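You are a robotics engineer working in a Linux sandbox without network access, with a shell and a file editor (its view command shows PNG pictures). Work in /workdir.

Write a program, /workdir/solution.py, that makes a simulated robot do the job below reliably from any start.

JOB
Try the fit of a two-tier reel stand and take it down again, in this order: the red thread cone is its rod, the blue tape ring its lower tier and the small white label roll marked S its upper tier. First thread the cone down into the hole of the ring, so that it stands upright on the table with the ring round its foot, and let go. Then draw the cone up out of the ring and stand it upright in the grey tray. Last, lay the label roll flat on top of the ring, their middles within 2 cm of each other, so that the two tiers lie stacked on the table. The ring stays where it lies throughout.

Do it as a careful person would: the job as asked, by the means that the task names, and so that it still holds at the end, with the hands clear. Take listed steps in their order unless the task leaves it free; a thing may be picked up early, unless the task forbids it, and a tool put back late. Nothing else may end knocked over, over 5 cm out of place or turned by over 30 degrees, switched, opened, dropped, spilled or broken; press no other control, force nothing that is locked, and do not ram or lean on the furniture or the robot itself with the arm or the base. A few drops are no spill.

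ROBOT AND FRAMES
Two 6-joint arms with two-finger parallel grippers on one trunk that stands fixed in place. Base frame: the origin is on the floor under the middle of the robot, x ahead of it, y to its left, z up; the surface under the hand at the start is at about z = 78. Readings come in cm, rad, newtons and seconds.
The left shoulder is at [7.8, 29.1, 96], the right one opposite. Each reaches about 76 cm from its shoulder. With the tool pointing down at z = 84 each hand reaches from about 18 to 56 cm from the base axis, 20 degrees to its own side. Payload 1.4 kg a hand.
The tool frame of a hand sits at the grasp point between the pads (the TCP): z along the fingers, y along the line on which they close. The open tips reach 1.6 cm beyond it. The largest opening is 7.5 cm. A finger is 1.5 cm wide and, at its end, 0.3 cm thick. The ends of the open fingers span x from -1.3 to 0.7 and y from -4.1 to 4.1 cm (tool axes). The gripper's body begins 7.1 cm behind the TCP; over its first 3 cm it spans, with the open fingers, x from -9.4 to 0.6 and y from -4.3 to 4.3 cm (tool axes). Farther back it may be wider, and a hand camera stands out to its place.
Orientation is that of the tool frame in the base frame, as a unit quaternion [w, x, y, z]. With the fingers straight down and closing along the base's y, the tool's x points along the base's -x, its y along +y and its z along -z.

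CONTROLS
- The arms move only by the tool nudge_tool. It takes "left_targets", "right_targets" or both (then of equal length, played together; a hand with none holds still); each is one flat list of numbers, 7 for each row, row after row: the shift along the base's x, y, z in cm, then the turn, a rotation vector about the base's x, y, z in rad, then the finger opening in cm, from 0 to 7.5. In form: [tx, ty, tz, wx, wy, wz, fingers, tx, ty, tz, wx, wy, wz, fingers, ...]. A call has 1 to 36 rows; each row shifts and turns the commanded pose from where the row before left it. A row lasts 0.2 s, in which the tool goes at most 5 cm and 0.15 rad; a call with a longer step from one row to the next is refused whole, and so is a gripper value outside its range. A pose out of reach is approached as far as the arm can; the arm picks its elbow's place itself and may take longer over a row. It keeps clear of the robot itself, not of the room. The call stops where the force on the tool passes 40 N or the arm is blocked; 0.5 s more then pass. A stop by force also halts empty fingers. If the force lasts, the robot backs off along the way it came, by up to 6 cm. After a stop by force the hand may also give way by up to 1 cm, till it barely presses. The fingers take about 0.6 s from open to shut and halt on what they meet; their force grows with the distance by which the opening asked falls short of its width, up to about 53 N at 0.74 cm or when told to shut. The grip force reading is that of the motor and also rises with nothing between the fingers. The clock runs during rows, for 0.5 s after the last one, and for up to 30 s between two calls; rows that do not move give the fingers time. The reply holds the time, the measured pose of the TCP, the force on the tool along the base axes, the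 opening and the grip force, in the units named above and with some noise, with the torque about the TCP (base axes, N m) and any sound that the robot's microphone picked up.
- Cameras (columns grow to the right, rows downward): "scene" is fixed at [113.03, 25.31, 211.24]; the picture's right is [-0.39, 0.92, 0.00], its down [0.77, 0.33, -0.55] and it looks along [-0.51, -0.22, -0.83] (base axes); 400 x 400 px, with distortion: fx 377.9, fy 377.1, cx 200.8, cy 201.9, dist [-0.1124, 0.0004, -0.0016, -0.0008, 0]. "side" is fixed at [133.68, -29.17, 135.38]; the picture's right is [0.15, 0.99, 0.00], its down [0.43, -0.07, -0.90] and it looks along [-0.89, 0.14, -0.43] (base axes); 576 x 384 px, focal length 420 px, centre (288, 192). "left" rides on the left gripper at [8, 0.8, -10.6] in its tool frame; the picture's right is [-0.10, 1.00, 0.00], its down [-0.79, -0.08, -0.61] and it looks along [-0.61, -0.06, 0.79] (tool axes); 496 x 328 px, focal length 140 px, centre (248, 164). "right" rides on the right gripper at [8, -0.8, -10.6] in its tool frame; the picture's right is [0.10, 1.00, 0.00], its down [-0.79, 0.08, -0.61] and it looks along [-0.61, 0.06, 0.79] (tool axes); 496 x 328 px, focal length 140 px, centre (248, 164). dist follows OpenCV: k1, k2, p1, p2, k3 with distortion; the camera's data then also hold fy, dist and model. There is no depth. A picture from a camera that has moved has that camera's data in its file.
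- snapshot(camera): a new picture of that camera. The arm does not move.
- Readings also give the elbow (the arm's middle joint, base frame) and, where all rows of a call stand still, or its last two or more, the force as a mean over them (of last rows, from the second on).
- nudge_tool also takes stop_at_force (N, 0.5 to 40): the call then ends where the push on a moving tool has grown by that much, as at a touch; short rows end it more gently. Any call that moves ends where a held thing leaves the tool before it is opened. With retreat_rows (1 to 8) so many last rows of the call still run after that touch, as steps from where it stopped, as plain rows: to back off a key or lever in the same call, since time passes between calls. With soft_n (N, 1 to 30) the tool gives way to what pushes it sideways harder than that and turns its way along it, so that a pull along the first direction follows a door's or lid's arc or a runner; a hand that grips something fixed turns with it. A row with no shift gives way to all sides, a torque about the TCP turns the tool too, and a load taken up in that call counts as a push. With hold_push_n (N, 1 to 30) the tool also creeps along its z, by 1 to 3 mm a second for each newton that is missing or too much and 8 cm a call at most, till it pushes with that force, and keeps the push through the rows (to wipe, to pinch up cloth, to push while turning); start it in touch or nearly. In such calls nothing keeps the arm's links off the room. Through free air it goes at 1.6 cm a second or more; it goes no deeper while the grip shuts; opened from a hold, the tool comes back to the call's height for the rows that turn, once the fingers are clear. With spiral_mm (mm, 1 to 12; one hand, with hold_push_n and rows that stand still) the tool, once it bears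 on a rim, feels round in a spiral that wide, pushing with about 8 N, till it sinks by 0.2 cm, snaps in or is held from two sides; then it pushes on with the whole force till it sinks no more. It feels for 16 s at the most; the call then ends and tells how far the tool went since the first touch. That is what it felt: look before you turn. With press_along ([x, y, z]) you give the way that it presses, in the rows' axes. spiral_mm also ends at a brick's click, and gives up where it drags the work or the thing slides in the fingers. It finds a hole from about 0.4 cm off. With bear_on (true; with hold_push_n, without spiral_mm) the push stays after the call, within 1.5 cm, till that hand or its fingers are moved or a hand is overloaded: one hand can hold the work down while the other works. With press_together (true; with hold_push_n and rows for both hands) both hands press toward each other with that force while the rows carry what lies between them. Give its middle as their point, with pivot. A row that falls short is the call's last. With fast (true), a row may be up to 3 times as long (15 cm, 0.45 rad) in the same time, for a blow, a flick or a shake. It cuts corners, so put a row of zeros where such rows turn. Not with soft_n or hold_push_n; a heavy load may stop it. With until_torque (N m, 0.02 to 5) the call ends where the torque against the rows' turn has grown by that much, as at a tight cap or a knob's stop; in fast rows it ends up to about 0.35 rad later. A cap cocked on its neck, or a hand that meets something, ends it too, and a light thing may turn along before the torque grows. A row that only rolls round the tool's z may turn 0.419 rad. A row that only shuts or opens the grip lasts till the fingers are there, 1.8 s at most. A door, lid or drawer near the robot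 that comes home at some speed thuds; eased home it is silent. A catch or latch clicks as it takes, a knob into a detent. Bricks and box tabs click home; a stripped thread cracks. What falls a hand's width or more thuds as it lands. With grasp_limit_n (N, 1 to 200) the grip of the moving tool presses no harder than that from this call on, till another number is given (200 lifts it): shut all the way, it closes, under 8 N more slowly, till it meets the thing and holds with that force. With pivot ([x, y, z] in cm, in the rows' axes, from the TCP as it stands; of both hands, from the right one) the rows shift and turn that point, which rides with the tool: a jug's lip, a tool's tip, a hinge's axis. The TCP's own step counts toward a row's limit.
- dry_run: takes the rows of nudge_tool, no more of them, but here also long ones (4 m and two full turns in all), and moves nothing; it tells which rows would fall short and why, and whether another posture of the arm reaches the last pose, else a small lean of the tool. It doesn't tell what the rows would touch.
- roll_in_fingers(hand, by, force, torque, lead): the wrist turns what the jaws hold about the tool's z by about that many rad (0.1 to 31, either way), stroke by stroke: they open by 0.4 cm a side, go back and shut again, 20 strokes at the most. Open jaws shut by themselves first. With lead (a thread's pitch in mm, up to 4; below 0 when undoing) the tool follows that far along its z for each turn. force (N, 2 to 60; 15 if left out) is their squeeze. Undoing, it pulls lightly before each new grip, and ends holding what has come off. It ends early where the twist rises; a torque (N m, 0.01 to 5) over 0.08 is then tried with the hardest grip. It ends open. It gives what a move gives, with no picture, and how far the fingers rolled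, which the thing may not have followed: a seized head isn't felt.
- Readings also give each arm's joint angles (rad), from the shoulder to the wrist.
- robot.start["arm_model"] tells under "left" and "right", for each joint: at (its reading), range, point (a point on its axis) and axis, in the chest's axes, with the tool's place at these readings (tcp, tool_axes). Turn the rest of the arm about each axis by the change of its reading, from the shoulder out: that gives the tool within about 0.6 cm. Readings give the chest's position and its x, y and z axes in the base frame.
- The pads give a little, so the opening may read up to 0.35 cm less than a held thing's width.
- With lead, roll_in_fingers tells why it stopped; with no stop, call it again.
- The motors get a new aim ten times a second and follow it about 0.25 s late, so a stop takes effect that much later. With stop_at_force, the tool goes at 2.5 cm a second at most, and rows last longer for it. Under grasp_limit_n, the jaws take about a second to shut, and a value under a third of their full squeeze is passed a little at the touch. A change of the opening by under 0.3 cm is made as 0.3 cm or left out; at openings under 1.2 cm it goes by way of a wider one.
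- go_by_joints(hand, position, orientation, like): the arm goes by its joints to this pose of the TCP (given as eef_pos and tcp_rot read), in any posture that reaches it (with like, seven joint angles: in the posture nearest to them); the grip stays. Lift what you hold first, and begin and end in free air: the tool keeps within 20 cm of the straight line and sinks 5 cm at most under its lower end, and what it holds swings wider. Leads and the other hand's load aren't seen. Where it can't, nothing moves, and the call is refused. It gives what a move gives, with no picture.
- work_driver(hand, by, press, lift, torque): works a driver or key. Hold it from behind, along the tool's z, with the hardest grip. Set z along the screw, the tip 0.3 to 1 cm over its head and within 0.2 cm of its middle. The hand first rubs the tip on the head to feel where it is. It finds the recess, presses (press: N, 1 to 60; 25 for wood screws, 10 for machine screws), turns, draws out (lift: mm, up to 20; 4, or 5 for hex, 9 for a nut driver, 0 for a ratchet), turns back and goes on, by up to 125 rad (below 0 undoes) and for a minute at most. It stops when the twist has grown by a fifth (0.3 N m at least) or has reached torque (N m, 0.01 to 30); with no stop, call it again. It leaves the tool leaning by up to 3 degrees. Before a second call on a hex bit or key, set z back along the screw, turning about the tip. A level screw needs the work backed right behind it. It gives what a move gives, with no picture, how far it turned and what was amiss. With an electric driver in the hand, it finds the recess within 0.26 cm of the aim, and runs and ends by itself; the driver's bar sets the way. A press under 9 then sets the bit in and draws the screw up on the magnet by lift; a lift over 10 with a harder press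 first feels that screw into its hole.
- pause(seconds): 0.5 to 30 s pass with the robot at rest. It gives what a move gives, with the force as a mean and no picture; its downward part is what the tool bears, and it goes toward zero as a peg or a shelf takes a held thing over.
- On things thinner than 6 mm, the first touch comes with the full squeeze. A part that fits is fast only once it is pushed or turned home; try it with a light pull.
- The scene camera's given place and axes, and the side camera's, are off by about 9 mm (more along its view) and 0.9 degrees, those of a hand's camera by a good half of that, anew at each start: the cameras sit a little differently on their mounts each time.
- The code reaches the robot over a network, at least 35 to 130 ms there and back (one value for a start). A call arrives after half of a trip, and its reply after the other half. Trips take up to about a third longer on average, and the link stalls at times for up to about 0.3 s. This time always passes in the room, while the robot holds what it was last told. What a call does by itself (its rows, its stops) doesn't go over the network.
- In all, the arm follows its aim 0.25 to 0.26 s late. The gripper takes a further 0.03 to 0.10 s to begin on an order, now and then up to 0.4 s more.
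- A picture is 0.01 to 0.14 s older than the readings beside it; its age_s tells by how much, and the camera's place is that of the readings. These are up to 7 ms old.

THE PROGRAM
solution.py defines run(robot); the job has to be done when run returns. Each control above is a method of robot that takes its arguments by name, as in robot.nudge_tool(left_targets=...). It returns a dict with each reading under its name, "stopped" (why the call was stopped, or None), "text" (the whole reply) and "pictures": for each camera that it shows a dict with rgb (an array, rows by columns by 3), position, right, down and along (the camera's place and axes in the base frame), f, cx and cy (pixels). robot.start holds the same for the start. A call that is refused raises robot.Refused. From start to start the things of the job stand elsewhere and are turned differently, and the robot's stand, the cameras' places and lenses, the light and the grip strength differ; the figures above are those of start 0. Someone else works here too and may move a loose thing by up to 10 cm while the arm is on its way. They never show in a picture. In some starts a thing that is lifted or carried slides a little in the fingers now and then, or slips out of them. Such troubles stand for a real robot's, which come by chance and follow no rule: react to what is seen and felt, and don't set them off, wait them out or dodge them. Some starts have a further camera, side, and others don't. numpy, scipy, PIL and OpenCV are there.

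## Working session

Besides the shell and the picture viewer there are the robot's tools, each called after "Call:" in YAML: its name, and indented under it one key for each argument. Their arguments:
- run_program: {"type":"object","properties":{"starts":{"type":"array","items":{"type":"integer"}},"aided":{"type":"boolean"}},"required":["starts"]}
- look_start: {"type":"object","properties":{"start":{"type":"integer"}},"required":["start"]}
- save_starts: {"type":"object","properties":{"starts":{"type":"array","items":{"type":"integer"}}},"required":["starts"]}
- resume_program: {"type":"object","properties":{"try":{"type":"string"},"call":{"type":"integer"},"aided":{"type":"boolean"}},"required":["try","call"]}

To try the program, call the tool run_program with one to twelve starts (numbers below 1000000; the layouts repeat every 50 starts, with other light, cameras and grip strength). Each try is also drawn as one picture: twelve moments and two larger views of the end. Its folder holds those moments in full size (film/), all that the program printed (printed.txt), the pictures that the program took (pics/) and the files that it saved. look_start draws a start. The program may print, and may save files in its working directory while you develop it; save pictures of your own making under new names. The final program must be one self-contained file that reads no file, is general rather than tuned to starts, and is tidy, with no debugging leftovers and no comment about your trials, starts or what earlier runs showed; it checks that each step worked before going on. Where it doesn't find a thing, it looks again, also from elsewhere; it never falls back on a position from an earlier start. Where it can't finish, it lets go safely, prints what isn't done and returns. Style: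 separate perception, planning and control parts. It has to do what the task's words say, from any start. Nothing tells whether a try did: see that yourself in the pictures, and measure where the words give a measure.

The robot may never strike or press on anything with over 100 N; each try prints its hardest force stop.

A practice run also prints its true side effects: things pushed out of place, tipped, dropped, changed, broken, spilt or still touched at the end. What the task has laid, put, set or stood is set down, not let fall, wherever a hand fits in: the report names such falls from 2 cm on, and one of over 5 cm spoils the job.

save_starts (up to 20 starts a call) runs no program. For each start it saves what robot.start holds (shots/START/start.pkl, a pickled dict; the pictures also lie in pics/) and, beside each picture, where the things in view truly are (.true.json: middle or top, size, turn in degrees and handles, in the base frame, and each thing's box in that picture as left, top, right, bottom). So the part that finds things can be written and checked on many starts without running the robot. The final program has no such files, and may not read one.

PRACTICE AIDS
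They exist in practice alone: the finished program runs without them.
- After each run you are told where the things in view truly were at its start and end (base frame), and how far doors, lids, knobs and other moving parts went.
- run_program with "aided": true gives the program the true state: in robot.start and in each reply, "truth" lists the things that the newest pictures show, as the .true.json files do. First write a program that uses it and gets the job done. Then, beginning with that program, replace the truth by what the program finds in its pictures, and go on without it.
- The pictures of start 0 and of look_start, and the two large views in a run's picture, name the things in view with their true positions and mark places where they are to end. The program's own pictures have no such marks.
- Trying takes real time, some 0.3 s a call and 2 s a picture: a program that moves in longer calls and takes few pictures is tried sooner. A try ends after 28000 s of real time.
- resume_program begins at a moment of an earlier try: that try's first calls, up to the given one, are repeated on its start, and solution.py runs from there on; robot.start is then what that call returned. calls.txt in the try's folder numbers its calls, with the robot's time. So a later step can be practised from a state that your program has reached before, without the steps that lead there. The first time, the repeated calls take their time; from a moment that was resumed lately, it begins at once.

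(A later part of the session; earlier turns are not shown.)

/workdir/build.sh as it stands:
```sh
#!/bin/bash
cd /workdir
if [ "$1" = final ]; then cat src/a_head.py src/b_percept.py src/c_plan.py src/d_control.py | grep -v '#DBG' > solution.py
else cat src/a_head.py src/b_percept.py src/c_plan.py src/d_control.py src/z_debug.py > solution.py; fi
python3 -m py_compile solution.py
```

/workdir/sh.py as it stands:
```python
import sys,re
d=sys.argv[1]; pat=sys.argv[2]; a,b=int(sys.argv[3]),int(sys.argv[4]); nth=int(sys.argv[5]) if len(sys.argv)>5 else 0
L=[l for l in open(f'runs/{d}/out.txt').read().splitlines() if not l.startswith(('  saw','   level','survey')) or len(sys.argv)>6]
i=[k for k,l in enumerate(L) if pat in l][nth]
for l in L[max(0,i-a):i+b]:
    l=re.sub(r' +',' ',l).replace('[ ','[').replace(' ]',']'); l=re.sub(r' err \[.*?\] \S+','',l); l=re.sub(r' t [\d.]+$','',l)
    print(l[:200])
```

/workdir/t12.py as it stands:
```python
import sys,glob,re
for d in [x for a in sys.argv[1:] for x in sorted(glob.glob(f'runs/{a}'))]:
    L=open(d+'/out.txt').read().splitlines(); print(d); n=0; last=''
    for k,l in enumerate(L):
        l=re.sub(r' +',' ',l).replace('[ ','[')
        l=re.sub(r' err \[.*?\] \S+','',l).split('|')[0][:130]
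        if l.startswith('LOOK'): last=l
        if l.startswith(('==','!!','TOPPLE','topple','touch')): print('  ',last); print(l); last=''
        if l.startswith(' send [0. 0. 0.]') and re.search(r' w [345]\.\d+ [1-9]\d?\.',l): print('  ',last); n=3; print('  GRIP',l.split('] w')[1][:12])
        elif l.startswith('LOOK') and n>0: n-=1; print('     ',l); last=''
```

Call:
run_program:
  starts: [0,4,8,10,29,3]
  aided: true

```text
start 0: the program ran to its end; ended at 128 s after 89 calls; force stops 0; side effects: none; picture: runs/018_start0/film.png
truly, at the start (base frame, cm): thread cone middle [36.8, 19.2, 83.9], turned 40.0 degrees; olive table leaf top [41.5, -8.0, 78.0], turned -90.0 degrees; label tray top [51.5, 35.5, 78.4], turned 87.0 degrees; label roll middle [48.6, -39.3, 80.9], turned -61.0 degrees; masking tape middle [40.5, 2.6, 79.2], turned -90.0 degrees; sorting tray middle [51.5, 35.5, 80.0], turned 87.0 degrees; shirt back panel middle [69.0, -14.1, 78.3], its own corners [[59.4, 14.8, 78.3], [60.0, -42.5, 78.2], [63.8, -40.6, 78.4], [71.1, 2.0, 78.5]], 57% lying open
truly, at the end (base frame, cm): thread cone middle [37.0, 19.6, 83.9], turned 5.0 degrees; olive table leaf top [41.5, -8.0, 78.0], turned -90.0 degrees; label tray top [51.5, 36.6, 78.4], turned 86.0 degrees; label roll middle [48.6, -39.3, 80.9], turned -61.0 degrees; masking tape middle [40.5, 2.6, 79.2], turned -90.0 degrees; sorting tray middle [51.5, 36.6, 80.0], turned 86.0 degrees
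<run_path>.Done: standing again

start 4: the program ran to its end; ended at 156 s after 112 calls; force stops 0; side effects: none; picture: runs/018_start4/film.png
truly, at the start (base frame, cm): thread cone middle [53.4, 11.2, 83.9], turned 168.0 degrees; olive table leaf top [51.5, -8.0, 78.0], turned -90.0 degrees; label tray top [59.1, 30.8, 78.4], turned -24.0 degrees; label roll middle [58.9, -28.3, 80.9], turned -136.0 degrees; masking tape middle [54.5, -4.0, 79.2], turned -90.0 degrees; sorting tray middle [59.1, 30.8, 80.0], turned -24.0 degrees
truly, at the end (base frame, cm): thread cone middle [51.6, 13.8, 83.9], turned 167.0 degrees; olive table leaf top [51.5, -8.0, 78.0], turned -90.0 degrees; label tray top [59.1, 30.8, 78.4], turned -24.0 degrees; label roll middle [58.9, -28.3, 80.9], turned -136.0 degrees; masking tape middle [54.5, -4.0, 79.2], turned -90.0 degrees; sorting tray middle [59.1, 30.8, 80.0], turned -24.0 degrees
<run_path>.Done: standing again

start 8: the program ran to its end; ended at 218 s after 147 calls; force stops 0; side effects: none; picture: runs/018_start8/film.png
truly, at the start (base frame, cm): thread cone middle [52.7, 6.1, 83.9], turned -104.0 degrees; olive table leaf top [46.5, -13.0, 78.0], turned -90.0 degrees; label tray top [54.4, 26.7, 78.4], turned -106.0 degrees; label roll middle [37.7, -25.5, 80.9], turned -92.0 degrees; masking tape middle [57.0, -7.6, 79.2], turned -90.0 degrees; sorting tray middle [54.4, 26.7, 80.0], turned -106.0 degrees
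truly, at the end (base frame, cm): thread cone middle [48.1, 13.5, 83.9], turned -68.0 degrees; olive table leaf top [46.5, -13.0, 78.0], turned -90.0 degrees; label tray top [54.4, 26.7, 78.4], turned -106.0 degrees; label roll middle [37.7, -25.5, 80.9], turned -92.0 degrees; masking tape middle [57.9, -8.2, 79.2], turned -90.0 degrees; sorting tray middle [54.4, 26.7, 80.0], turned -106.0 degrees; looped cloth scrap middle [76.0, 23.7, 78.5]; bundle ticket middle [76.6, 26.9, 78.0], its own corners [[73.0, 28.5, 78.0], [74.1, 24.0, 78.0], [80.1, 25.4, 78.0], [79.1, 29.9, 78.0]], 100% lying open
<run_path>.Done: standing again

start 10: the program ran to its end; ended at 115 s after 83 calls; force stops 0; side effects: none; picture: runs/018_start10/film.png
truly, at the start (base frame, cm): thread cone middle [41.9, -0.9, 83.9], turned 107.0 degrees; olive table leaf top [51.5, -8.0, 78.0], turned -90.0 degrees; label tray top [55.0, 31.9, 78.4], turned 28.0 degrees; label roll middle [58.2, -24.6, 80.9], turned 101.0 degrees; masking tape middle [53.1, 2.9, 79.2], turned -90.0 degrees; sorting tray middle [55.0, 31.9, 80.0], turned 28.0 degrees
truly, at the end (base frame, cm): thread cone middle [43.6, -0.7, 83.9], turned 130.0 degrees; olive table leaf top [51.5, -8.0, 78.0], turned -90.0 degrees; label tray top [55.0, 31.9, 78.4], turned 28.0 degrees; label roll middle [58.2, -24.6, 80.9], turned 101.0 degrees; masking tape middle [53.1, 2.9, 79.2], turned -90.0 degrees; sorting tray middle [55.0, 31.9, 80.0], turned 28.0 degrees
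<run_path>.Done: standing again

start 29: the program ran to its end; ended at 333 s after 222 calls; force stops 0; side effects: none; picture: runs/018_start29/film.png
truly, at the start (base frame, cm): thread cone middle [57.8, 16.8, 83.9], turned 125.0 degrees; olive table leaf top [51.5, -3.0, 78.0], turned -90.0 degrees; label tray top [56.1, 39.5, 78.4], turned -33.0 degrees; label roll middle [42.5, -23.9, 80.9], turned 126.0 degrees; masking tape middle [49.7, -1.0, 79.2], turned -90.0 degrees; sorting tray middle [56.1, 39.5, 80.0], turned -33.0 degrees
truly, at the end (base frame, cm): thread cone middle [59.8, 17.1, 83.9], turned 141.0 degrees; olive table leaf top [51.5, -3.0, 78.0], turned -90.0 degrees; label tray top [56.1, 39.5, 78.4], turned -33.0 degrees; label roll middle [42.5, -23.9, 80.9], turned 126.0 degrees; masking tape middle [49.7, -1.0, 79.2], turned -90.0 degrees; sorting tray middle [56.1, 39.5, 80.0], turned -33.0 degrees; looped cloth scrap middle [81.0, 33.7, 78.5]; bundle ticket middle [81.6, 37.0, 78.0], its own corners [[78.0, 38.5, 78.0], [79.1, 34.0, 78.0], [85.1, 35.4, 78.0], [84.1, 39.9, 78.0]], 100% lying open; shirt back panel middle [79.0, -9.1, 78.3], its own corners [[69.4, 19.8, 78.3], [70.0, -37.4, 78.2], [73.8, -35.6, 78.4], [81.1, 7.0, 78.5]], 57% lying open
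<run_path>.Done: standing again

start 3: the program ran to its end; ended at 75 s after 55 calls; force stops 0; side effects: none; picture: runs/018_start3/film.png
truly, at the start (base frame, cm): thread cone middle [39.0, 13.6, 83.9], turned 15.0 degrees; olive table leaf top [46.5, -8.0, 78.0], turned -90.0 degrees; label tray top [48.8, 31.8, 78.4], turned 152.0 degrees; label roll middle [50.1, -21.3, 80.9], turned -22.0 degrees; masking tape middle [45.6, -2.6, 79.2], turned -90.0 degrees; sorting tray middle [48.8, 31.8, 80.0], turned 152.0 degrees
truly, at the end (base frame, cm): thread cone middle [39.0, 13.8, 83.9], turned -32.0 degrees; olive table leaf top [46.5, -8.0, 78.0], turned -90.0 degrees; label tray top [48.8, 31.8, 78.4], turned 152.0 degrees; label roll middle [50.1, -21.3, 80.9], turned -22.0 degrees; masking tape middle [45.6, -2.6, 79.2], turned -90.0 degrees; sorting tray middle [48.8, 31.8, 80.0], turned 152.0 degrees
<run_path>.Done: standing again
```

```bash
cd /workdir && python3 t12.py '018_start*' | grep -E '^runs|==|!!|GRIP|^      LOOK' | sed 's/ left tcp \[[^]]*\]//' | cut -c1-120 | awk '/GRIP/{g=1; print; next} /LOOK/{if(g){print; g=0}; next} {print}'; ./build.sh && echo built
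```

```text
runs/018_start0
== stand up 0.0 9.4 0.0
!! SETBACK the thread cone has moved
== stand up 0.0 9.4 0.0
  GRIP  5.1 6.0 t 5
      LOOK 50 
== stand up 0.0 9.4 0.0
  GRIP  4.99 5.9 t 
      LOOK 84 cone* [36.79 19.12 77.86] ax[3.3 -1.3] T[36.9, 19.5] z78.0 t2
runs/018_start10
== stand up 0.0 9.4 0.0
  GRIP  5.05 6.6 t 
!! SETBACK the thread cone has slipped out of the fingers
      LOOK 45 cone* [41.47 1.09 82.33] ax[-12.2 55.6] T[40.3, 8.1] z76.3 t97 
== stand up 0.0 9.4 0.0
  GRIP  5.08 3.5 t 
      LOOK 74 ring [52.71 1.9 78. ] T[53.1, 2.9] z78.0 t0
!! SETBACK the thread cone has slipped out of the fingers
runs/018_start29
== stand up 0.0 9.4 0.0
  GRIP  5.0 7.6 t 4
      LOOK 42 cone* [63.98 15.97 80.25] ax[-38.7 10.3] T[60.3, 17.0] z78.3 t32 
!! SETBACK stopped in row 35 (left hand): the held thing left the tool; the commanded pose is now the measured one
== stand up 0.0 9.4 0.0
  GRIP  5.02 6.1 t 
      LOOK 87 ring [50.7 -1.92 78. ] T[49.7, -1.0] z78.0 t0
== stand up 0.0 9.4 0.0
  GRIP  5.02 6.0 t 
      LOOK 120 ring [50.71 -1.92 78. ] T[49.7, -1.0] z78.0 t0
== stand up 0.0 9.4 0.0
  GRIP  5.0 5.8 t 2
      LOOK 151 ring [50.64 -1.96 78. ] T[49.7, -1.0] z78.0 t0
== stand up 0.0 9.4 0.0
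  GRIP  5.04 6.1 t 
      LOOK 182 ring [50.65 -1.97 78. ] T[49.7, -1.0] z78.0 t0
== stand up 0.0 9.4 0.0
  GRIP  4.98 6.3 t 
      LOOK 213 ring [50.61 -2. 78. ] T[49.7, -1.0] z78.0 t0
!! SETBACK stopped in row 12 (left hand): the held thing left the tool; the commanded pose is now the measured one
runs/018_start3
== stand up 0.0 9.4 0.0
  GRIP  5.03 7.2 t 
      LOOK 50 cone* [38.95 13.46 78.07] ax[-2.3 -0.4] T[38.9, 13.8] z78.0 t1
runs/018_start4
== stand up 0.0 9.4 0.0
  GRIP  5.07 6.6 t 
      LOOK 42 
== stand up 0.0 9.4 0.0
  GRIP  5.03 5.3 t 
      LOOK 75 
== stand up 0.0 9.4 0.0
  GRIP  5.07 4.0 t 
!! SETBACK the thread cone has slipped out of the fingers
      LOOK 112 cone [51.67 13.1 78. ] T[51.6, 13.8] z78.0 t0 
runs/018_start8
== stand up 0.36 9.4 0.0
  GRIP  5.08 7.1 t 
      LOOK 43 
== stand up 0.37 9.4 0.0
  GRIP  5.12 8.1 t 
!! SETBACK the thread cone has slipped out of the fingers
      LOOK 78 cone* [53.35 4.99 81.86] ax[-14.3 -55.1] T[52.0, -0.4] z75.6 t97 
== stand up 0.43 8.7 -0.45
  GRIP  5.29 7.2 t 
      LOOK 105 
== stand up 0.41 9.4 0.0
  GRIP  5.12 6.9 t 
      LOOK 137 cone* [49.06 13.08 79.76] ax[36. -16.6] T[52.7, 11.4] z76.7 t45
built
```

Call:
run_program:
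  starts: [4,16,17,18,19,21,23,24,25,26]
  aided: true

```text
start 4: the program ran to its end; ended at 191 s after 193 calls; force stops 0; side effects: none; picture: runs/019_start4/film.png
truly, at the start (base frame, cm): thread cone middle [53.4, 11.2, 83.9], turned 168.0 degrees; olive table leaf top [51.5, -8.0, 78.0], turned -90.0 degrees; label tray top [59.1, 30.8, 78.4], turned -24.0 degrees; label roll middle [58.9, -28.3, 80.9], turned -136.0 degrees; masking tape middle [54.5, -4.0, 79.2], turned -90.0 degrees; sorting tray middle [59.1, 30.8, 80.0], turned -24.0 degrees
truly, at the end (base frame, cm): thread cone middle [59.4, 30.3, 84.3], turned -169.0 degrees; olive table leaf top [51.5, -8.0, 78.0], turned -90.0 degrees; label tray top [59.1, 30.8, 78.4], turned -24.0 degrees; label roll middle [54.4, -3.8, 83.4], turned -109.0 degrees; masking tape middle [54.4, -3.9, 79.2], turned -90.0 degrees; sorting tray middle [59.1, 30.8, 80.0], turned -24.0 degrees

start 16: the program ran to its end; ended at 214 s after 194 calls; force stops 0; side effects: none; picture: runs/019_start16/film.png
truly, at the start (base frame, cm): thread cone middle [39.6, 14.6, 83.9], turned 16.0 degrees; olive table leaf top [46.5, -8.0, 78.0], turned -90.0 degrees; label tray top [55.1, 34.6, 78.4], turned -166.0 degrees; label roll middle [49.9, -30.3, 80.9], turned -32.0 degrees; masking tape middle [41.6, -4.0, 79.2], turned -90.0 degrees; sorting tray middle [55.1, 34.6, 80.0], turned -166.0 degrees
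truly, at the end (base frame, cm): thread cone middle [54.6, 32.8, 84.3], turned 48.0 degrees; olive table leaf top [46.5, -8.0, 78.0], turned -90.0 degrees; label tray top [55.1, 34.6, 78.4], turned -166.0 degrees; label roll middle [41.5, -3.9, 83.4], turned -5.0 degrees; masking tape middle [41.5, -3.9, 79.2], turned -90.0 degrees; sorting tray middle [55.1, 34.6, 80.0], turned -166.0 degrees

start 17: the program ran to its end; ended at 205 s after 196 calls; force stops 0; side effects: none; picture: runs/019_start17/film.png
truly, at the start (base frame, cm): thread cone middle [37.5, 4.2, 83.9], turned 78.0 degrees; olive table leaf top [46.5, -3.0, 78.0], turned -90.0 degrees; label tray top [59.2, 37.3, 78.4], turned -98.0 degrees; label roll middle [48.7, -21.8, 80.9], turned -93.0 degrees; masking tape middle [53.3, 3.0, 79.2], turned -90.0 degrees; sorting tray middle [59.2, 37.3, 80.0], turned -98.0 degrees
truly, at the end (base frame, cm): thread cone middle [58.8, 38.0, 84.3], turned 125.0 degrees; olive table leaf top [46.5, -3.0, 78.0], turned -90.0 degrees; label tray top [59.2, 37.3, 78.4], turned -98.0 degrees; label roll middle [53.3, 3.1, 83.4], turned -66.0 degrees; masking tape middle [53.2, 3.1, 79.2], turned -90.0 degrees; sorting tray middle [59.2, 37.3, 80.0], turned -98.0 degrees

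start 18: the program ran to its end; ended at 198 s after 182 calls; force stops 0; side effects: none; picture: runs/019_start18/film.png
truly, at the start (base frame, cm): thread cone middle [36.7, 3.9, 83.9], turned 127.0 degrees; olive table leaf top [46.5, -3.0, 78.0], turned -90.0 degrees; label tray top [58.8, 38.6, 78.4], turned -180.0 degrees; label roll middle [54.6, -14.6, 80.9], turned 164.0 degrees; masking tape middle [49.0, 11.5, 79.2], turned -90.0 degrees; sorting tray middle [58.8, 38.6, 80.0], turned -180.0 degrees
truly, at the end (base frame, cm): thread cone middle [58.8, 38.4, 84.3], turned 178.0 degrees; olive table leaf top [46.5, -3.0, 78.0], turned -90.0 degrees; label tray top [58.8, 38.6, 78.4], turned -180.0 degrees; label roll middle [48.8, 11.6, 83.4], turned -178.0 degrees; masking tape middle [49.0, 11.5, 79.2], turned -90.0 degrees; sorting tray middle [58.8, 38.6, 80.0], turned -180.0 degrees

start 19: the program ran to its end; ended at 204 s after 198 calls; force stops 0; side effects: none; picture: runs/019_start19/film.png
truly, at the start (base frame, cm): thread cone middle [47.3, 20.5, 83.9], turned -175.0 degrees; olive table leaf top [56.5, -8.0, 78.0], turned -90.0 degrees; label tray top [62.6, 28.7, 78.4], turned 75.0 degrees; label roll middle [55.6, -36.9, 80.9], turned -55.0 degrees; masking tape middle [48.2, -0.8, 79.2], turned -90.0 degrees
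truly, at the end (base frame, cm): thread cone middle [62.8, 28.9, 84.3], turned -167.0 degrees; olive table leaf top [56.5, -8.0, 78.0], turned -90.0 degrees; label tray top [62.6, 28.7, 78.4], turned 75.0 degrees; label roll middle [48.1, -0.5, 83.4], turned -11.0 degrees; masking tape middle [48.1, -0.7, 79.2], turned -90.0 degrees; sorting tray middle [62.6, 28.7, 80.0], turned 75.0 degrees

start 21: the program ran to its end; ended at 180 s after 179 calls; force stops 0; side effects: none; picture: runs/019_start21/film.png
truly, at the start (base frame, cm): thread cone middle [35.7, 19.6, 83.9], turned 30.0 degrees; olive table leaf top [41.5, -3.0, 78.0], turned -90.0 degrees; label tray top [50.0, 27.0, 78.4], turned -90.0 degrees; label roll middle [45.5, -8.4, 80.9], turned -129.0 degrees; masking tape middle [33.6, 5.3, 79.2], turned -90.0 degrees; sorting tray middle [50.0, 27.0, 80.0], turned -90.0 degrees
truly, at the end (base frame, cm): thread cone middle [50.6, 26.6, 84.3], turned 45.0 degrees; olive table leaf top [41.5, -3.0, 78.0], turned -90.0 degrees; label tray top [50.0, 27.0, 78.4], turned -90.0 degrees; label roll middle [34.2, 5.0, 83.4], turned -106.0 degrees; masking tape middle [33.6, 5.3, 79.2], turned -90.0 degrees; sorting tray middle [50.0, 27.0, 80.0], turned -90.0 degrees

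start 23: the program ran to its end; ended at 195 s after 191 calls; force stops 0; side effects: none; picture: runs/019_start23/film.png
truly, at the start (base frame, cm): thread cone middle [46.8, 13.2, 83.9], turned 49.0 degrees; olive table leaf top [46.5, -3.0, 78.0], turned -90.0 degrees; label tray top [44.6, 33.9, 78.4], turned -161.0 degrees; label roll middle [47.2, -17.6, 80.9], turned -65.0 degrees; masking tape middle [41.5, 0.1, 79.2], turned -90.0 degrees; sorting tray middle [44.6, 33.9, 80.0], turned -161.0 degrees
truly, at the end (base frame, cm): thread cone middle [44.8, 33.6, 84.3], turned 41.0 degrees; olive table leaf top [46.5, -3.0, 78.0], turned -90.0 degrees; label tray top [44.6, 33.9, 78.4], turned -161.0 degrees; label roll middle [42.0, -0.3, 83.4], turned -41.0 degrees; masking tape middle [41.4, 0.2, 79.2], turned -90.0 degrees; sorting tray middle [44.6, 33.9, 80.0], turned -161.0 degrees

start 24: the program ran to its end; ended at 187 s after 179 calls; force stops 0; side effects: none; picture: runs/019_start24/film.png
truly, at the start (base frame, cm): thread cone middle [38.4, 6.8, 83.9], turned 30.0 degrees; olive table leaf top [46.5, -13.0, 78.0], turned -90.0 degrees; label tray top [48.2, 24.6, 78.4], turned -12.0 degrees; label roll middle [52.1, -20.4, 80.9], turned -152.0 degrees; masking tape middle [51.9, -0.4, 79.2], turned -90.0 degrees; sorting tray middle [48.2, 24.6, 80.0], turned -12.0 degrees
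truly, at the end (base frame, cm): thread cone middle [47.8, 24.1, 84.3], turned 58.0 degrees; olive table leaf top [46.5, -13.0, 78.0], turned -90.0 degrees; label tray top [48.2, 24.6, 78.4], turned -12.0 degrees; label roll middle [51.9, -0.3, 83.4], turned -130.0 degrees; masking tape middle [51.8, -0.3, 79.2], turned -90.0 degrees; sorting tray middle [48.2, 24.6, 80.0], turned -12.0 degrees

start 25: the program ran to its end; ended at 219 s after 223 calls; force stops 0; side effects: none; picture: runs/019_start25/film.png
truly, at the start (base frame, cm): thread cone middle [36.6, 11.8, 83.9], turned -148.0 degrees; olive table leaf top [46.5, -8.0, 78.0], turned -90.0 degrees; label tray top [56.6, 31.0, 78.4], turned 125.0 degrees; label roll middle [52.3, -11.7, 80.9], turned -137.0 degrees; masking tape middle [56.8, 1.9, 79.2], turned -90.0 degrees; sorting tray middle [56.6, 31.0, 80.0], turned 125.0 degrees
truly, at the end (base frame, cm): thread cone middle [57.3, 31.1, 84.3], turned -116.0 degrees; olive table leaf top [46.5, -8.0, 78.0], turned -90.0 degrees; label tray top [56.6, 31.0, 78.4], turned 125.0 degrees; label roll middle [56.8, 2.2, 83.4], turned -121.0 degrees; masking tape middle [56.9, 2.2, 79.2], turned -90.0 degrees; sorting tray middle [56.6, 31.0, 80.0], turned 125.0 degrees

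start 26: the program ran to its end; ended at 193 s after 201 calls; force stops 0; side effects: none; picture: runs/019_start26/film.png
truly, at the start (base frame, cm): thread cone middle [35.4, 1.8, 83.9], turned -53.0 degrees; olive table leaf top [41.5, -8.0, 78.0], turned -90.0 degrees; label tray top [40.5, 29.9, 78.4], turned -38.0 degrees; label roll middle [51.1, -32.7, 80.9], turned 6.0 degrees; masking tape middle [43.8, -11.8, 79.2], turned -90.0 degrees; sorting tray middle [40.5, 29.9, 80.0], turned -38.0 degrees
truly, at the end (base frame, cm): thread cone middle [40.8, 27.8, 84.3], turned -10.0 degrees; olive table leaf top [41.5, -8.0, 78.0], turned -90.0 degrees; label tray top [40.5, 29.9, 78.4], turned -38.0 degrees; label roll middle [43.7, -11.8, 83.4], turned 34.0 degrees; masking tape middle [43.8, -11.8, 79.2], turned -90.0 degrees; sorting tray middle [40.5, 29.9, 80.0], turned -38.0 degrees
truly, parts that move: iron heat dial turns from 0 (shut) to 240 (open) degrees: 180 at the start, 180 to 180 on the way, 180 at the end
```

```bash
cd /workdir && python3 summ.py 011 012 019 | cut -c1-260
```

```text
011_start1 227  ringmove 0.3 roll-ring 0.1 z83.4 t0 m0.96 T46 P+[0.66-0.43] T36 !the tray is not where it was P+[-0.5-0.33] m0.98 T38 !the label roll has moved T30 P+[-0.17-0.1]
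011_start3 180  ringmove 0.1 roll-ring 0.1 z83.4 t0 m0.97 T24 P+[-0.260.04] T24 P+[0.310.07] m0.99 T24 P+[-0.10.12]
011_start5 327  ringmove 0.0 roll-ring 1.2 z83.4 t0 m0.97 T36 P+[-0.370.21] T32 P+[0.060.12] m0.96 T53 P+[0.960.08] T49 !the label roll is out of sight T48 !the label roll is out of sight T49 !the label roll is out of sight T49 !the label roll is out of sight 
011_start6 205  ringmove 0.1 roll-ring 0.1 z83.4 t0 m0.94 T43 P+[-0.240.07] T40 P+[0.070.14] m0.97 T26 !the label roll has slipped out of the fingers T24 P+[-0.010.03]
011_start7 209  ringmove 0.0 roll-ring 0.3 z83.4 t0 m0.97 T49 P+[-0.170.01] T49 P+[0.7-0.09] m0.98 T36 !the label roll has slipped out of the fingers T28 P+[0.18-0.12]
011_start8 187  ringmove 0.1 roll-ring 0.3 z83.4 t0 m0.96 T46 P+[-0.340.2] T41 P+[0.10.59] m0.95 T32 P+[0.25-0.13]
011_start9 150  ringmove 0.0 roll-ring 24.0 z80.9 t0 m0.99 T52 P+[0.54-0.52] T45 !the tray is not where it was !the tray is not where it was !the tray is not where it was !the tray is not where it was !the tray is not where it was !the tray is not where it was
011_start10 180  ringmove 0.0 roll-ring 0.2 z83.4 t0 m0.95 T25 P+[-0.220.13] T24 P+[-0.130.1] m0.92 T27 P+[0.05-0.35]
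011_start20 206  ringmove 0.3 roll-ring 0.6 z83.4 t0 m0.92 T35 P+[0.41-0.83] T32 P+[-0.14-0.45] m0.94 T24 !the label roll has moved T24 P+[0.26-0.42]
012_start1 196  ringmove 0.2 roll-ring 0.4 z83.4 t0 m0.96 T45 P+[-0.70.43] T36 P+[-0.730.02] m0.98 T39 P+[0.20.23]
012_start2 182  ringmove 0.0 roll-ring 0.0 z83.4 t0 m0.95 T24 P+[-0.170.11] T24 P+[-0.480.18] m1.0 T29 P+[0.020.]
012_start5 209  ringmove 0.0 roll-ring 0.1 z83.4 t0 m0.97 T36 !the thread cone has moved T34 P+[-0.50.28] T31 P+[-0.85-0.36] m0.96 T53 P+[-0.1-0.03]
012_start9 197  ringmove 0.2 roll-ring 0.2 z83.4 t0 m0.99 T49 !the thread cone has moved T40 P+[0.71-0.41] T47 P+[0.320.38] m0.97 T24 P+[0.1-0.05]
012_start11 195  ringmove 0.0 roll-ring 0.7 z83.4 t0 m0.95 T34 P+[-0.220.36] T27 P+[-0.450.44] m0.97 T24 P+[0.49-0.58]
012_start12 187  ringmove 0.1 roll-ring 0.5 z83.4 t0 m0.92 T24 P+[-0.420.29] T24 P+[-0.190.01] m0.97 T24 P+[0.39-0.22]
012_start13 201  ringmove 0.0 roll-ring 0.1 z83.4 t0 m0.99 T44 P+[-0.450.09] T37 P+[-0.790.79] m0.97 T33 P+[0.05-0.23]
012_start14 240  ringmove 0.1 roll-ring 0.6 z83.4 t0 m0.93 T24 !the thread cone has moved T24 !the thread cone has slipped out of the fingers T24 P+[-0.480.34] T24 P+[0.710.25] m1.0 T24 P+[0.18-0.5]
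012_start15 178  ringmove 0.0 roll-ring 0.1 z83.4 t0 m0.95 T36 P+[-0.250.23] T35 P+[0.44-0.01] m0.97 T29 P+[0.080.03]
012_start22 194  ringmove 0.2 roll-ring 0.1 z83.4 t0 m0.91 T33 !the thread cone has moved T28 P+[-0.650.29] T35 P+[-1.310.27] m0.97 T33 P+[-0.0.02]
019_start4 193  ringmove 0.1 roll-ring 0.1 z83.4 t0 m0.94 T37 P+[-0.470.34] T30 P+[0.630.18] m0.97 T26 P+[-0.060.08]
019_start16 194  ringmove 0.1 roll-ring 0.0 z83.4 t0 m0.99 T24 P+[-0.130.08] T24 P+[-0.33-0.55] m0.94 T24 !the label roll has moved T24 P+[-0.13-0.1]
019_start17 196  ringmove 0.1 roll-ring 0.1 z83.4 t0 m0.96 T24 P+[-0.480.31] T24 P+[-0.30.54] m0.99 T31 P+[0.01-0.07]
019_start18 182  ringmove 0.0 roll-ring 0.2 z83.4 t0 m0.96 T24 P+[-0.120.16] T24 P+[-0.02-0.22] m0.99 T32 !the label roll has moved T33 P+[-0.170.03]
019_start19 198  ringmove 0.1 roll-ring 0.2 z83.4 t0 m0.93 T24 !the thread cone has moved T24 P+[-0.210.14] T30 P+[-0.160.37] m0.98 T24 P+[-0.030.18]
019_start21 179  ringmove 0.0 roll-ring 0.7 z83.4 t0 m0.97 T24 P+[-0.150.12] T24 P+[0.4-0.03] m0.95 T24 P+[0.54-0.38]
019_start23 191  ringmove 0.1 roll-ring 0.8 z83.4 t0 m0.96 T24 !the thread cone has moved T24 P+[-0.210.16] T24 P+[-0.270.21] m0.98 T24 P+[0.53-0.54]
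019_start24 179  ringmove 0.1 roll-ring 0.1 z83.4 t0 m0.99 T27 P+[-0.30.24] T24 P+[0.410.59] m0.97 T25 P+[0.01-0.03]
019_start25 223  ringmove 0.3 roll-ring 0.1 z83.4 t0 m0.97 T35 P+[-0.460.06] T29 P+[0.190.27] m0.97 T32 !the label roll has slipped out of the fingers T34 P+[-0.19-0.09]
019_start26 201  ringmove 0.0 roll-ring 0.1 z83.4 t0 m1.0 T36 P+[-0.540.4] T24 P+[0.540.5] m0.96 T24 P+[-0.14-0.07]
```

Call:
run_program:
  starts: [27,28,29,50,53,56,57,58,60,70,101,105]
  aided: true

```text
start 27: the program ran to its end; ended at 187 s after 184 calls; force stops 0; side effects: none; picture: runs/020_start27/film.png
truly, at the start (base frame, cm): thread cone middle [37.7, 3.1, 83.9], turned -54.0 degrees; olive table leaf top [41.5, -13.0, 78.0], turned -90.0 degrees; label tray top [42.2, 20.2, 78.4], turned -1.0 degrees; label roll middle [51.1, -29.3, 80.9], turned -110.0 degrees; masking tape middle [39.4, -11.5, 79.2], turned -90.0 degrees; sorting tray middle [42.2, 20.2, 80.0], turned -1.0 degrees; shirt back panel middle [69.0, -19.1, 78.3], its own corners [[59.4, 9.8, 78.3], [60.0, -47.5, 78.2], [63.8, -45.6, 78.4], [71.1, -3.0, 78.5]], 57% lying open
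truly, at the end (base frame, cm): thread cone middle [42.1, 20.0, 84.3], turned -32.0 degrees; olive table leaf top [41.5, -13.0, 78.0], turned -90.0 degrees; label tray top [42.2, 20.2, 78.4], turned -1.0 degrees; label roll middle [39.4, -11.3, 83.4], turned -82.0 degrees; masking tape middle [39.3, -11.4, 79.2], turned -90.0 degrees; sorting tray middle [42.2, 20.2, 80.0], turned -1.0 degrees

start 28: the program ran to its end; ended at 226 s after 221 calls; force stops 0; side effects: none; picture: runs/020_start28/film.png
truly, at the start (base frame, cm): thread cone middle [38.4, -3.1, 83.9], turned -106.0 degrees; olive table leaf top [41.5, -13.0, 78.0], turned -90.0 degrees; label tray top [49.4, 24.9, 78.4], turned 79.0 degrees; label roll middle [40.3, -34.1, 80.9], turned 131.0 degrees; masking tape middle [45.6, -15.4, 79.2], turned -90.0 degrees; sorting tray middle [49.4, 24.9, 80.0], turned 79.0 degrees; shirt back panel middle [69.0, -19.1, 78.3], its own corners [[59.4, 9.8, 78.3], [60.0, -47.5, 78.2], [63.8, -45.6, 78.4], [71.1, -3.0, 78.5]], 57% lying open
truly, at the end (base frame, cm): thread cone middle [50.3, 25.2, 84.3], turned -56.0 degrees; olive table leaf top [41.5, -13.0, 78.0], turned -90.0 degrees; label tray top [49.4, 24.9, 78.4], turned 79.0 degrees; label roll middle [45.4, -15.4, 83.4], turned 158.0 degrees; masking tape middle [45.6, -15.5, 79.2], turned -90.0 degrees; sorting tray middle [49.4, 24.9, 80.0], turned 79.0 degrees

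start 29: the program ran to its end; ended at 204 s after 191 calls; force stops 0; side effects: none; picture: runs/020_start29/film.png
truly, at the start (base frame, cm): thread cone middle [57.8, 16.8, 83.9], turned 125.0 degrees; olive table leaf top [51.5, -3.0, 78.0], turned -90.0 degrees; label tray top [56.1, 39.5, 78.4], turned -33.0 degrees; label roll middle [42.5, -23.9, 80.9], turned 126.0 degrees; masking tape middle [49.7, -1.0, 79.2], turned -90.0 degrees; sorting tray middle [56.1, 39.5, 80.0], turned -33.0 degrees
truly, at the end (base frame, cm): thread cone middle [56.9, 39.7, 84.3], turned 151.0 degrees; olive table leaf top [51.5, -3.0, 78.0], turned -90.0 degrees; label tray top [56.1, 39.5, 78.4], turned -34.0 degrees; label roll middle [50.2, -1.2, 83.4], turned 149.0 degrees; masking tape middle [49.7, -1.0, 79.2], turned -90.0 degrees; sorting tray middle [56.1, 39.5, 80.0], turned -34.0 degrees

start 50: the program ran to its end; ended at 208 s after 189 calls; force stops 0; side effects: none; picture: runs/020_start50/film.png
truly, at the start (base frame, cm): thread cone middle [36.8, 19.2, 83.9], turned 40.0 degrees; olive table leaf top [41.5, -8.0, 78.0], turned -90.0 degrees; label tray top [51.5, 35.5, 78.4], turned 87.0 degrees; label roll middle [48.6, -39.3, 80.9], turned -61.0 degrees; masking tape middle [40.5, 2.6, 79.2], turned -90.0 degrees; sorting tray middle [51.5, 35.5, 80.0], turned 87.0 degrees
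truly, at the end (base frame, cm): thread cone middle [51.5, 35.1, 84.3], turned 67.0 degrees; olive table leaf top [41.5, -8.0, 78.0], turned -90.0 degrees; label tray top [51.5, 35.5, 78.4], turned 87.0 degrees; label roll middle [40.9, 2.2, 83.4], turned -3.0 degrees; masking tape middle [40.5, 2.6, 79.2], turned -90.0 degrees; sorting tray middle [51.5, 35.5, 80.0], turned 87.0 degrees
truly, parts that move: iron heat dial turns from 0 (shut) to 240 (open) degrees: 180 at the start, 180 to 180 on the way, 180 at the end

start 53: the program ran to its end; ended at 205 s after 206 calls; force stops 0; side effects: none; picture: runs/020_start53/film.png
truly, at the start (base frame, cm): thread cone middle [39.0, 13.6, 83.9], turned 15.0 degrees; olive table leaf top [46.5, -8.0, 78.0], turned -90.0 degrees; label tray top [48.8, 31.8, 78.4], turned 152.0 degrees; label roll middle [50.1, -21.3, 80.9], turned -22.0 degrees; masking tape middle [45.6, -2.6, 79.2], turned -90.0 degrees; sorting tray middle [48.8, 31.8, 80.0], turned 152.0 degrees
truly, at the end (base frame, cm): thread cone middle [47.5, 32.3, 84.3], turned 41.0 degrees; olive table leaf top [46.5, -8.0, 78.0], turned -90.0 degrees; label tray top [48.8, 31.8, 78.4], turned 152.0 degrees; label roll middle [45.5, -2.4, 83.4], turned 3.0 degrees; masking tape middle [45.4, -2.4, 79.2], turned -90.0 degrees; sorting tray middle [48.8, 31.8, 80.0], turned 152.0 degrees

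start 56: the program ran to its end; ended at 199 s after 186 calls; force stops 0; side effects: none; picture: runs/020_start56/film.png
truly, at the start (base frame, cm): thread cone middle [38.2, 8.0, 83.9], turned -129.0 degrees; olive table leaf top [46.5, -3.0, 78.0], turned -90.0 degrees; label tray top [52.0, 13.4, 78.4], turned -86.0 degrees; label roll middle [38.0, -23.8, 80.9], turned -125.0 degrees; masking tape middle [55.8, -7.1, 79.2], turned -90.0 degrees; sorting tray middle [52.0, 13.4, 80.0], turned -86.0 degrees
truly, at the end (base frame, cm): thread cone middle [52.0, 13.4, 84.3], turned -115.0 degrees; olive table leaf top [46.5, -3.0, 78.0], turned -90.0 degrees; label tray top [52.0, 13.4, 78.4], turned -86.0 degrees; label roll middle [56.2, -7.1, 83.4], turned -113.0 degrees; masking tape middle [55.8, -7.1, 79.2], turned -90.0 degrees; sorting tray middle [52.0, 13.4, 80.0], turned -86.0 degrees

start 57: the program ran to its end; ended at 188 s after 190 calls; force stops 0; side effects: none; picture: runs/020_start57/film.png
truly, at the start (base frame, cm): thread cone middle [46.1, -2.1, 83.9], turned 12.0 degrees; olive table leaf top [51.5, -13.0, 78.0], turned -90.0 degrees; label tray top [48.4, 21.0, 78.4], turned -20.0 degrees; label roll middle [45.3, -29.3, 80.9], turned -81.0 degrees; masking tape middle [60.3, -7.3, 79.2], turned -90.0 degrees; sorting tray middle [48.4, 21.0, 80.0], turned -20.0 degrees
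truly, at the end (base frame, cm): thread cone middle [49.4, 21.0, 84.3], turned 40.0 degrees; olive table leaf top [51.5, -13.0, 78.0], turned -90.0 degrees; label tray top [48.4, 21.0, 78.4], turned -20.0 degrees; label roll middle [60.6, -7.4, 83.4], turned -56.0 degrees; masking tape middle [60.3, -7.3, 79.2], turned -90.0 degrees; sorting tray middle [48.4, 21.0, 80.0], turned -20.0 degrees

start 58: the program ran to its end; ended at 389 s after 388 calls; force stops 0; side effects: none; picture: runs/020_start58/film.png
truly, at the start (base frame, cm): thread cone middle [52.7, 6.1, 83.9], turned -104.0 degrees; olive table leaf top [46.5, -13.0, 78.0], turned -90.0 degrees; label tray top [54.4, 26.7, 78.4], turned -106.0 degrees; label roll middle [37.7, -25.5, 80.9], turned -92.0 degrees; masking tape middle [57.0, -7.6, 79.2], turned -90.0 degrees; sorting tray middle [54.4, 26.7, 80.0], turned -106.0 degrees
truly, at the end (base frame, cm): thread cone middle [54.4, 26.7, 84.3], turned -67.0 degrees; olive table leaf top [46.5, -13.0, 78.0], turned -90.0 degrees; label tray top [54.4, 26.7, 78.4], turned -105.0 degrees; label roll middle [57.3, -7.9, 83.4], turned -70.0 degrees; masking tape middle [57.0, -7.6, 79.2], turned -90.0 degrees; sorting tray middle [54.4, 26.7, 80.0], turned -105.0 degrees

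start 60: the program ran to its end; ended at 182 s after 181 calls; force stops 0; side effects: none; picture: runs/020_start60/film.png
truly, at the start (base frame, cm): thread cone middle [41.9, -0.9, 83.9], turned 107.0 degrees; olive table leaf top [51.5, -8.0, 78.0], turned -90.0 degrees; label tray top [55.0, 31.9, 78.4], turned 28.0 degrees; label roll middle [58.2, -24.6, 80.9], turned 101.0 degrees; masking tape middle [53.1, 2.9, 79.2], turned -90.0 degrees; sorting tray middle [55.0, 31.9, 80.0], turned 28.0 degrees
truly, at the end (base frame, cm): thread cone middle [54.8, 31.9, 84.3], turned 151.0 degrees; olive table leaf top [51.5, -8.0, 78.0], turned -90.0 degrees; label tray top [55.0, 31.9, 78.4], turned 28.0 degrees; label roll middle [53.6, 2.6, 83.4], turned 131.0 degrees; masking tape middle [53.1, 2.9, 79.2], turned -90.0 degrees; sorting tray middle [55.0, 31.9, 80.0], turned 28.0 degrees

start 70: the program ran to its end; ended at 204 s after 190 calls; force stops 0; side effects: none; picture: runs/020_start70/film.png
truly, at the start (base frame, cm): thread cone middle [33.2, 12.2, 83.9], turned -78.0 degrees; olive table leaf top [41.5, -13.0, 78.0], turned -90.0 degrees; label tray top [50.0, 17.0, 78.4], turned -90.0 degrees; label roll middle [47.2, -39.2, 80.9], turned 94.0 degrees; masking tape middle [42.5, -16.4, 79.2], turned -90.0 degrees; sorting tray middle [50.0, 17.0, 80.0], turned -90.0 degrees
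truly, at the end (base frame, cm): thread cone middle [51.3, 17.2, 84.3], turned -60.0 degrees; olive table leaf top [41.5, -13.0, 78.0], turned -90.0 degrees; label tray top [50.0, 17.0, 78.4], turned -90.0 degrees; label roll middle [41.8, -16.0, 83.4], turned 127.0 degrees; masking tape middle [42.2, -16.1, 79.2], turned -90.0 degrees; sorting tray middle [50.0, 17.0, 80.0], turned -90.0 degrees

start 101: the program ran to its end; ended at 191 s after 191 calls; force stops 0; side effects: none; picture: runs/020_start101/film.png
truly, at the start (base frame, cm): thread cone middle [42.7, 18.3, 83.9], turned 44.0 degrees; olive table leaf top [51.5, -3.0, 78.0], turned -90.0 degrees; label tray top [60.9, 36.9, 78.4], turned 18.0 degrees; label roll middle [52.2, -19.4, 80.9], turned -22.0 degrees; masking tape middle [57.9, -1.6, 79.2], turned -90.0 degrees; sorting tray middle [60.9, 36.9, 80.0], turned 18.0 degrees
truly, at the end (base frame, cm): thread cone middle [61.0, 36.3, 84.3], turned 69.0 degrees; olive table leaf top [51.5, -3.0, 78.0], turned -90.0 degrees; label tray top [60.9, 36.9, 78.4], turned 18.0 degrees; label roll middle [58.2, -1.5, 83.4], turned -5.0 degrees; masking tape middle [57.9, -1.6, 79.2], turned -90.0 degrees; sorting tray middle [60.9, 36.9, 80.0], turned 18.0 degrees

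start 105: the program ran to its end; ended at 208 s after 214 calls; force stops 1, the hardest at 40 N; side effects: none; picture: runs/020_start105/film.png
truly, at the start (base frame, cm): thread cone middle [46.3, 8.0, 83.9], turned -89.0 degrees; olive table leaf top [51.5, -8.0, 78.0], turned -90.0 degrees; label tray top [57.7, 26.3, 78.4], turned 89.0 degrees; label roll middle [52.7, -20.3, 80.9], turned 164.0 degrees; masking tape middle [61.1, 6.2, 79.2], turned -90.0 degrees; sorting tray middle [57.7, 26.3, 80.0], turned 89.0 degrees
truly, at the end (base frame, cm): thread cone middle [57.5, 26.1, 84.3], turned -64.0 degrees; olive table leaf top [51.5, -8.0, 78.0], turned -90.0 degrees; label tray top [57.7, 26.3, 78.4], turned 89.0 degrees; label roll middle [60.9, 5.5, 83.4], turned -168.0 degrees; masking tape middle [61.0, 6.2, 79.2], turned -90.0 degrees; sorting tray middle [57.7, 26.3, 80.0], turned 89.0 degrees
```

```bash
cd /workdir && python3 summ.py 020 | cut -c1-420; python3 sh.py 020_start105 '!!' 12 8 | cut -c1-190
```

```text
020_start27 184  ringmove 0.1 roll-ring 0.1 z83.4 t0 m0.94 T24 P+[-0.260.1] T24 P+[-0.44-0.21] m0.98 T24 P+[0.070.08]
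020_start28 221  ringmove 0.4 roll-ring 0.2 z83.4 t0 m0.94 T37 P+[-0.520.23] T34 !the thread cone has slipped out of the fingers T33 P+[-0.070.42] m0.97 T24 P+[-0.160.01]
020_start29 191  ringmove 0.0 roll-ring 0.5 z83.4 t0 m0.97 T25 P+[-0.260.14] T24 P+[0.74-0.24] m0.97 T24 P+[0.56-0.21]
020_start50 189  ringmove 0.0 roll-ring 0.6 z83.4 t0 m0.96 T24 P+[-0.22-0.02] T24 P+[0.070.26] m0.97 T24 P+[0.33-0.4]
020_start53 206  ringmove 0.3 roll-ring 0.1 z83.4 t0 m0.96 T24 P-[-1.811.83] T24 P+[-0.320.35] T24 P+[0.340.62] m0.99 T24 P+[0.140.02]
020_start56 186  ringmove 0.0 roll-ring 0.4 z83.4 t0 m0.96 T40 P+[-0.21-0.03] T40 P+[0.150.64] m0.96 T26 P+[0.37-0.07]
020_start57 190  ringmove 0.0 roll-ring 0.3 z83.4 t0 m0.94 T47 P+[-0.170.26] T48 P+[0.81-0.41] m0.96 T37 P+[0.17-0.11]
020_start58 388  ringmove 0.0 roll-ring 0.4 z83.4 t0 m0.92 T45 !the thread cone has slipped out of the fingers T41 P+[1.41-1.06] T46 P+[-0.080.1] T42 !the thread cone has slipped out of the fingers T36 !stopped in row 4 (left hand): the held thing left the tool; !the hand does not rise !the thread cone has slipped out of the fingers T27 !the thread cone has moved T26 P+[0.010.33] m0.98 T31 !the label roll has slipped
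020_start60 181  ringmove 0.0 roll-ring 0.6 z83.4 t0 m0.93 T26 P+[-0.060.18] T24 P+[-0.430.33] m0.94 T28 P+[0.38-0.42]
020_start70 190  ringmove 0.4 roll-ring 0.4 z83.4 t0 m0.92 T31 P+[0.27-0.62] T35 P+[0.090.58] m0.96 T24 P+[-0.430.01]
020_start101 191  ringmove 0.0 roll-ring 0.3 z83.4 t0 m0.95 T47 P+[-0.460.22] T33 P+[-0.53-0.21] m0.96 T38 P+[0.180.04]
020_start105 214  ringmove 0.1 roll-ring 0.7 z83.4 t0 m0.97 T40 P+[-0.50.19] T31 P+[0.110.56] m0.99 T54 !stopped in row 2 (right hand): the force on the tool passed T42 P+[-0.27-0.87]
LOOK 140 right tcp [50.86 -17.74 85.47] roll [52.46 -20.18 78.] T[52.7, -20.3] z78.0 t0
guide to_go 1.34 aside 0.24 stall 0.0
 send [-0.19 -0.06 -0.13] moved [-0.19 -0.07 -0.2] lead [-0.38 -0.02 -0.24] F [0.2, 0.3, 2.6] w 5.2 0.1
LOOK 142 right tcp [50.64 -17.81 85.26] roll [52.45 -20.16 78.] T[52.7, -20.3] z78.0 t0
guide to_go 1.29 aside 0.07 stall -0.05
 send [0.51 0.13 -0.68] moved [0.2 0.02 -0.57] lead [-0.07 0.1 -0.35] F [-4.7, -0.5, 2.1] w 5.2 0.0
LOOK 144 right tcp [50.81 -17.8 84.69] roll [52.47 -20.19 78.] T[52.7, -20.3] z78.0 t0
guide to_go 0.74 aside 0.25 stall 0.0
 send [0.59 0.14 -0.48] moved [0.69 0.1 -0.42] lead [-0.17 0.14 -0.41] F [-4.3, -1.1, 1.8] w 5.2 0.1
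LOOK 146 right tcp [51.45 -17.69 84.27] roll [52.49 -20.16 78.] T[52.8, -20.3] z78.0 t0
guide to_go 0.04 aside 0.08 stall 0.0
 send [0. 0. 0.] moved [0.41 -0.01 0.44] lead [0. 0. 0.] F [2.5, 1.5, -1.0] w 3.34 49.9 stopped in row 2 (right hand): the force on the tool passed its limit at 40 N (the readings are from a
!! SETBACK stopped in row 2 (right hand): the force on the tool passed its limit at 40 N (the readings are from after the stop); the commanded pose is now the measured one
 send [0. 0. 0.] moved [-0.02 0.05 -0.01] lead [0.02 -0.05 0.01] F [0.2, 0.9, 0.3] w 5.24 0.0
guide to_go 2.5 aside 0.0 stall 0.0
 send [0. 0. 0.6] moved [-0.1 -0.1 -0.08] lead [0.12 0.05 0.69] F [2.8, 0.2, -2.5] w 5.24 0.0
guide to_go 2.58 aside 0.14 stall 0.68
 send [0.1 0.1 0.6] moved [-0.12 0. 0.33] lead [0.34 0.15 0.96] F [3.2, 1.1, -1.3] w 5.24 0.0
guide to_go 2.25 aside 0.24 stall 0.95
 send [0.22 0.1 0.85] moved [0.15 0.16 0.8] lead [0.41 0.09 1.01] F [0.3, -0.3, -2.4] w 5.24 0.1
```

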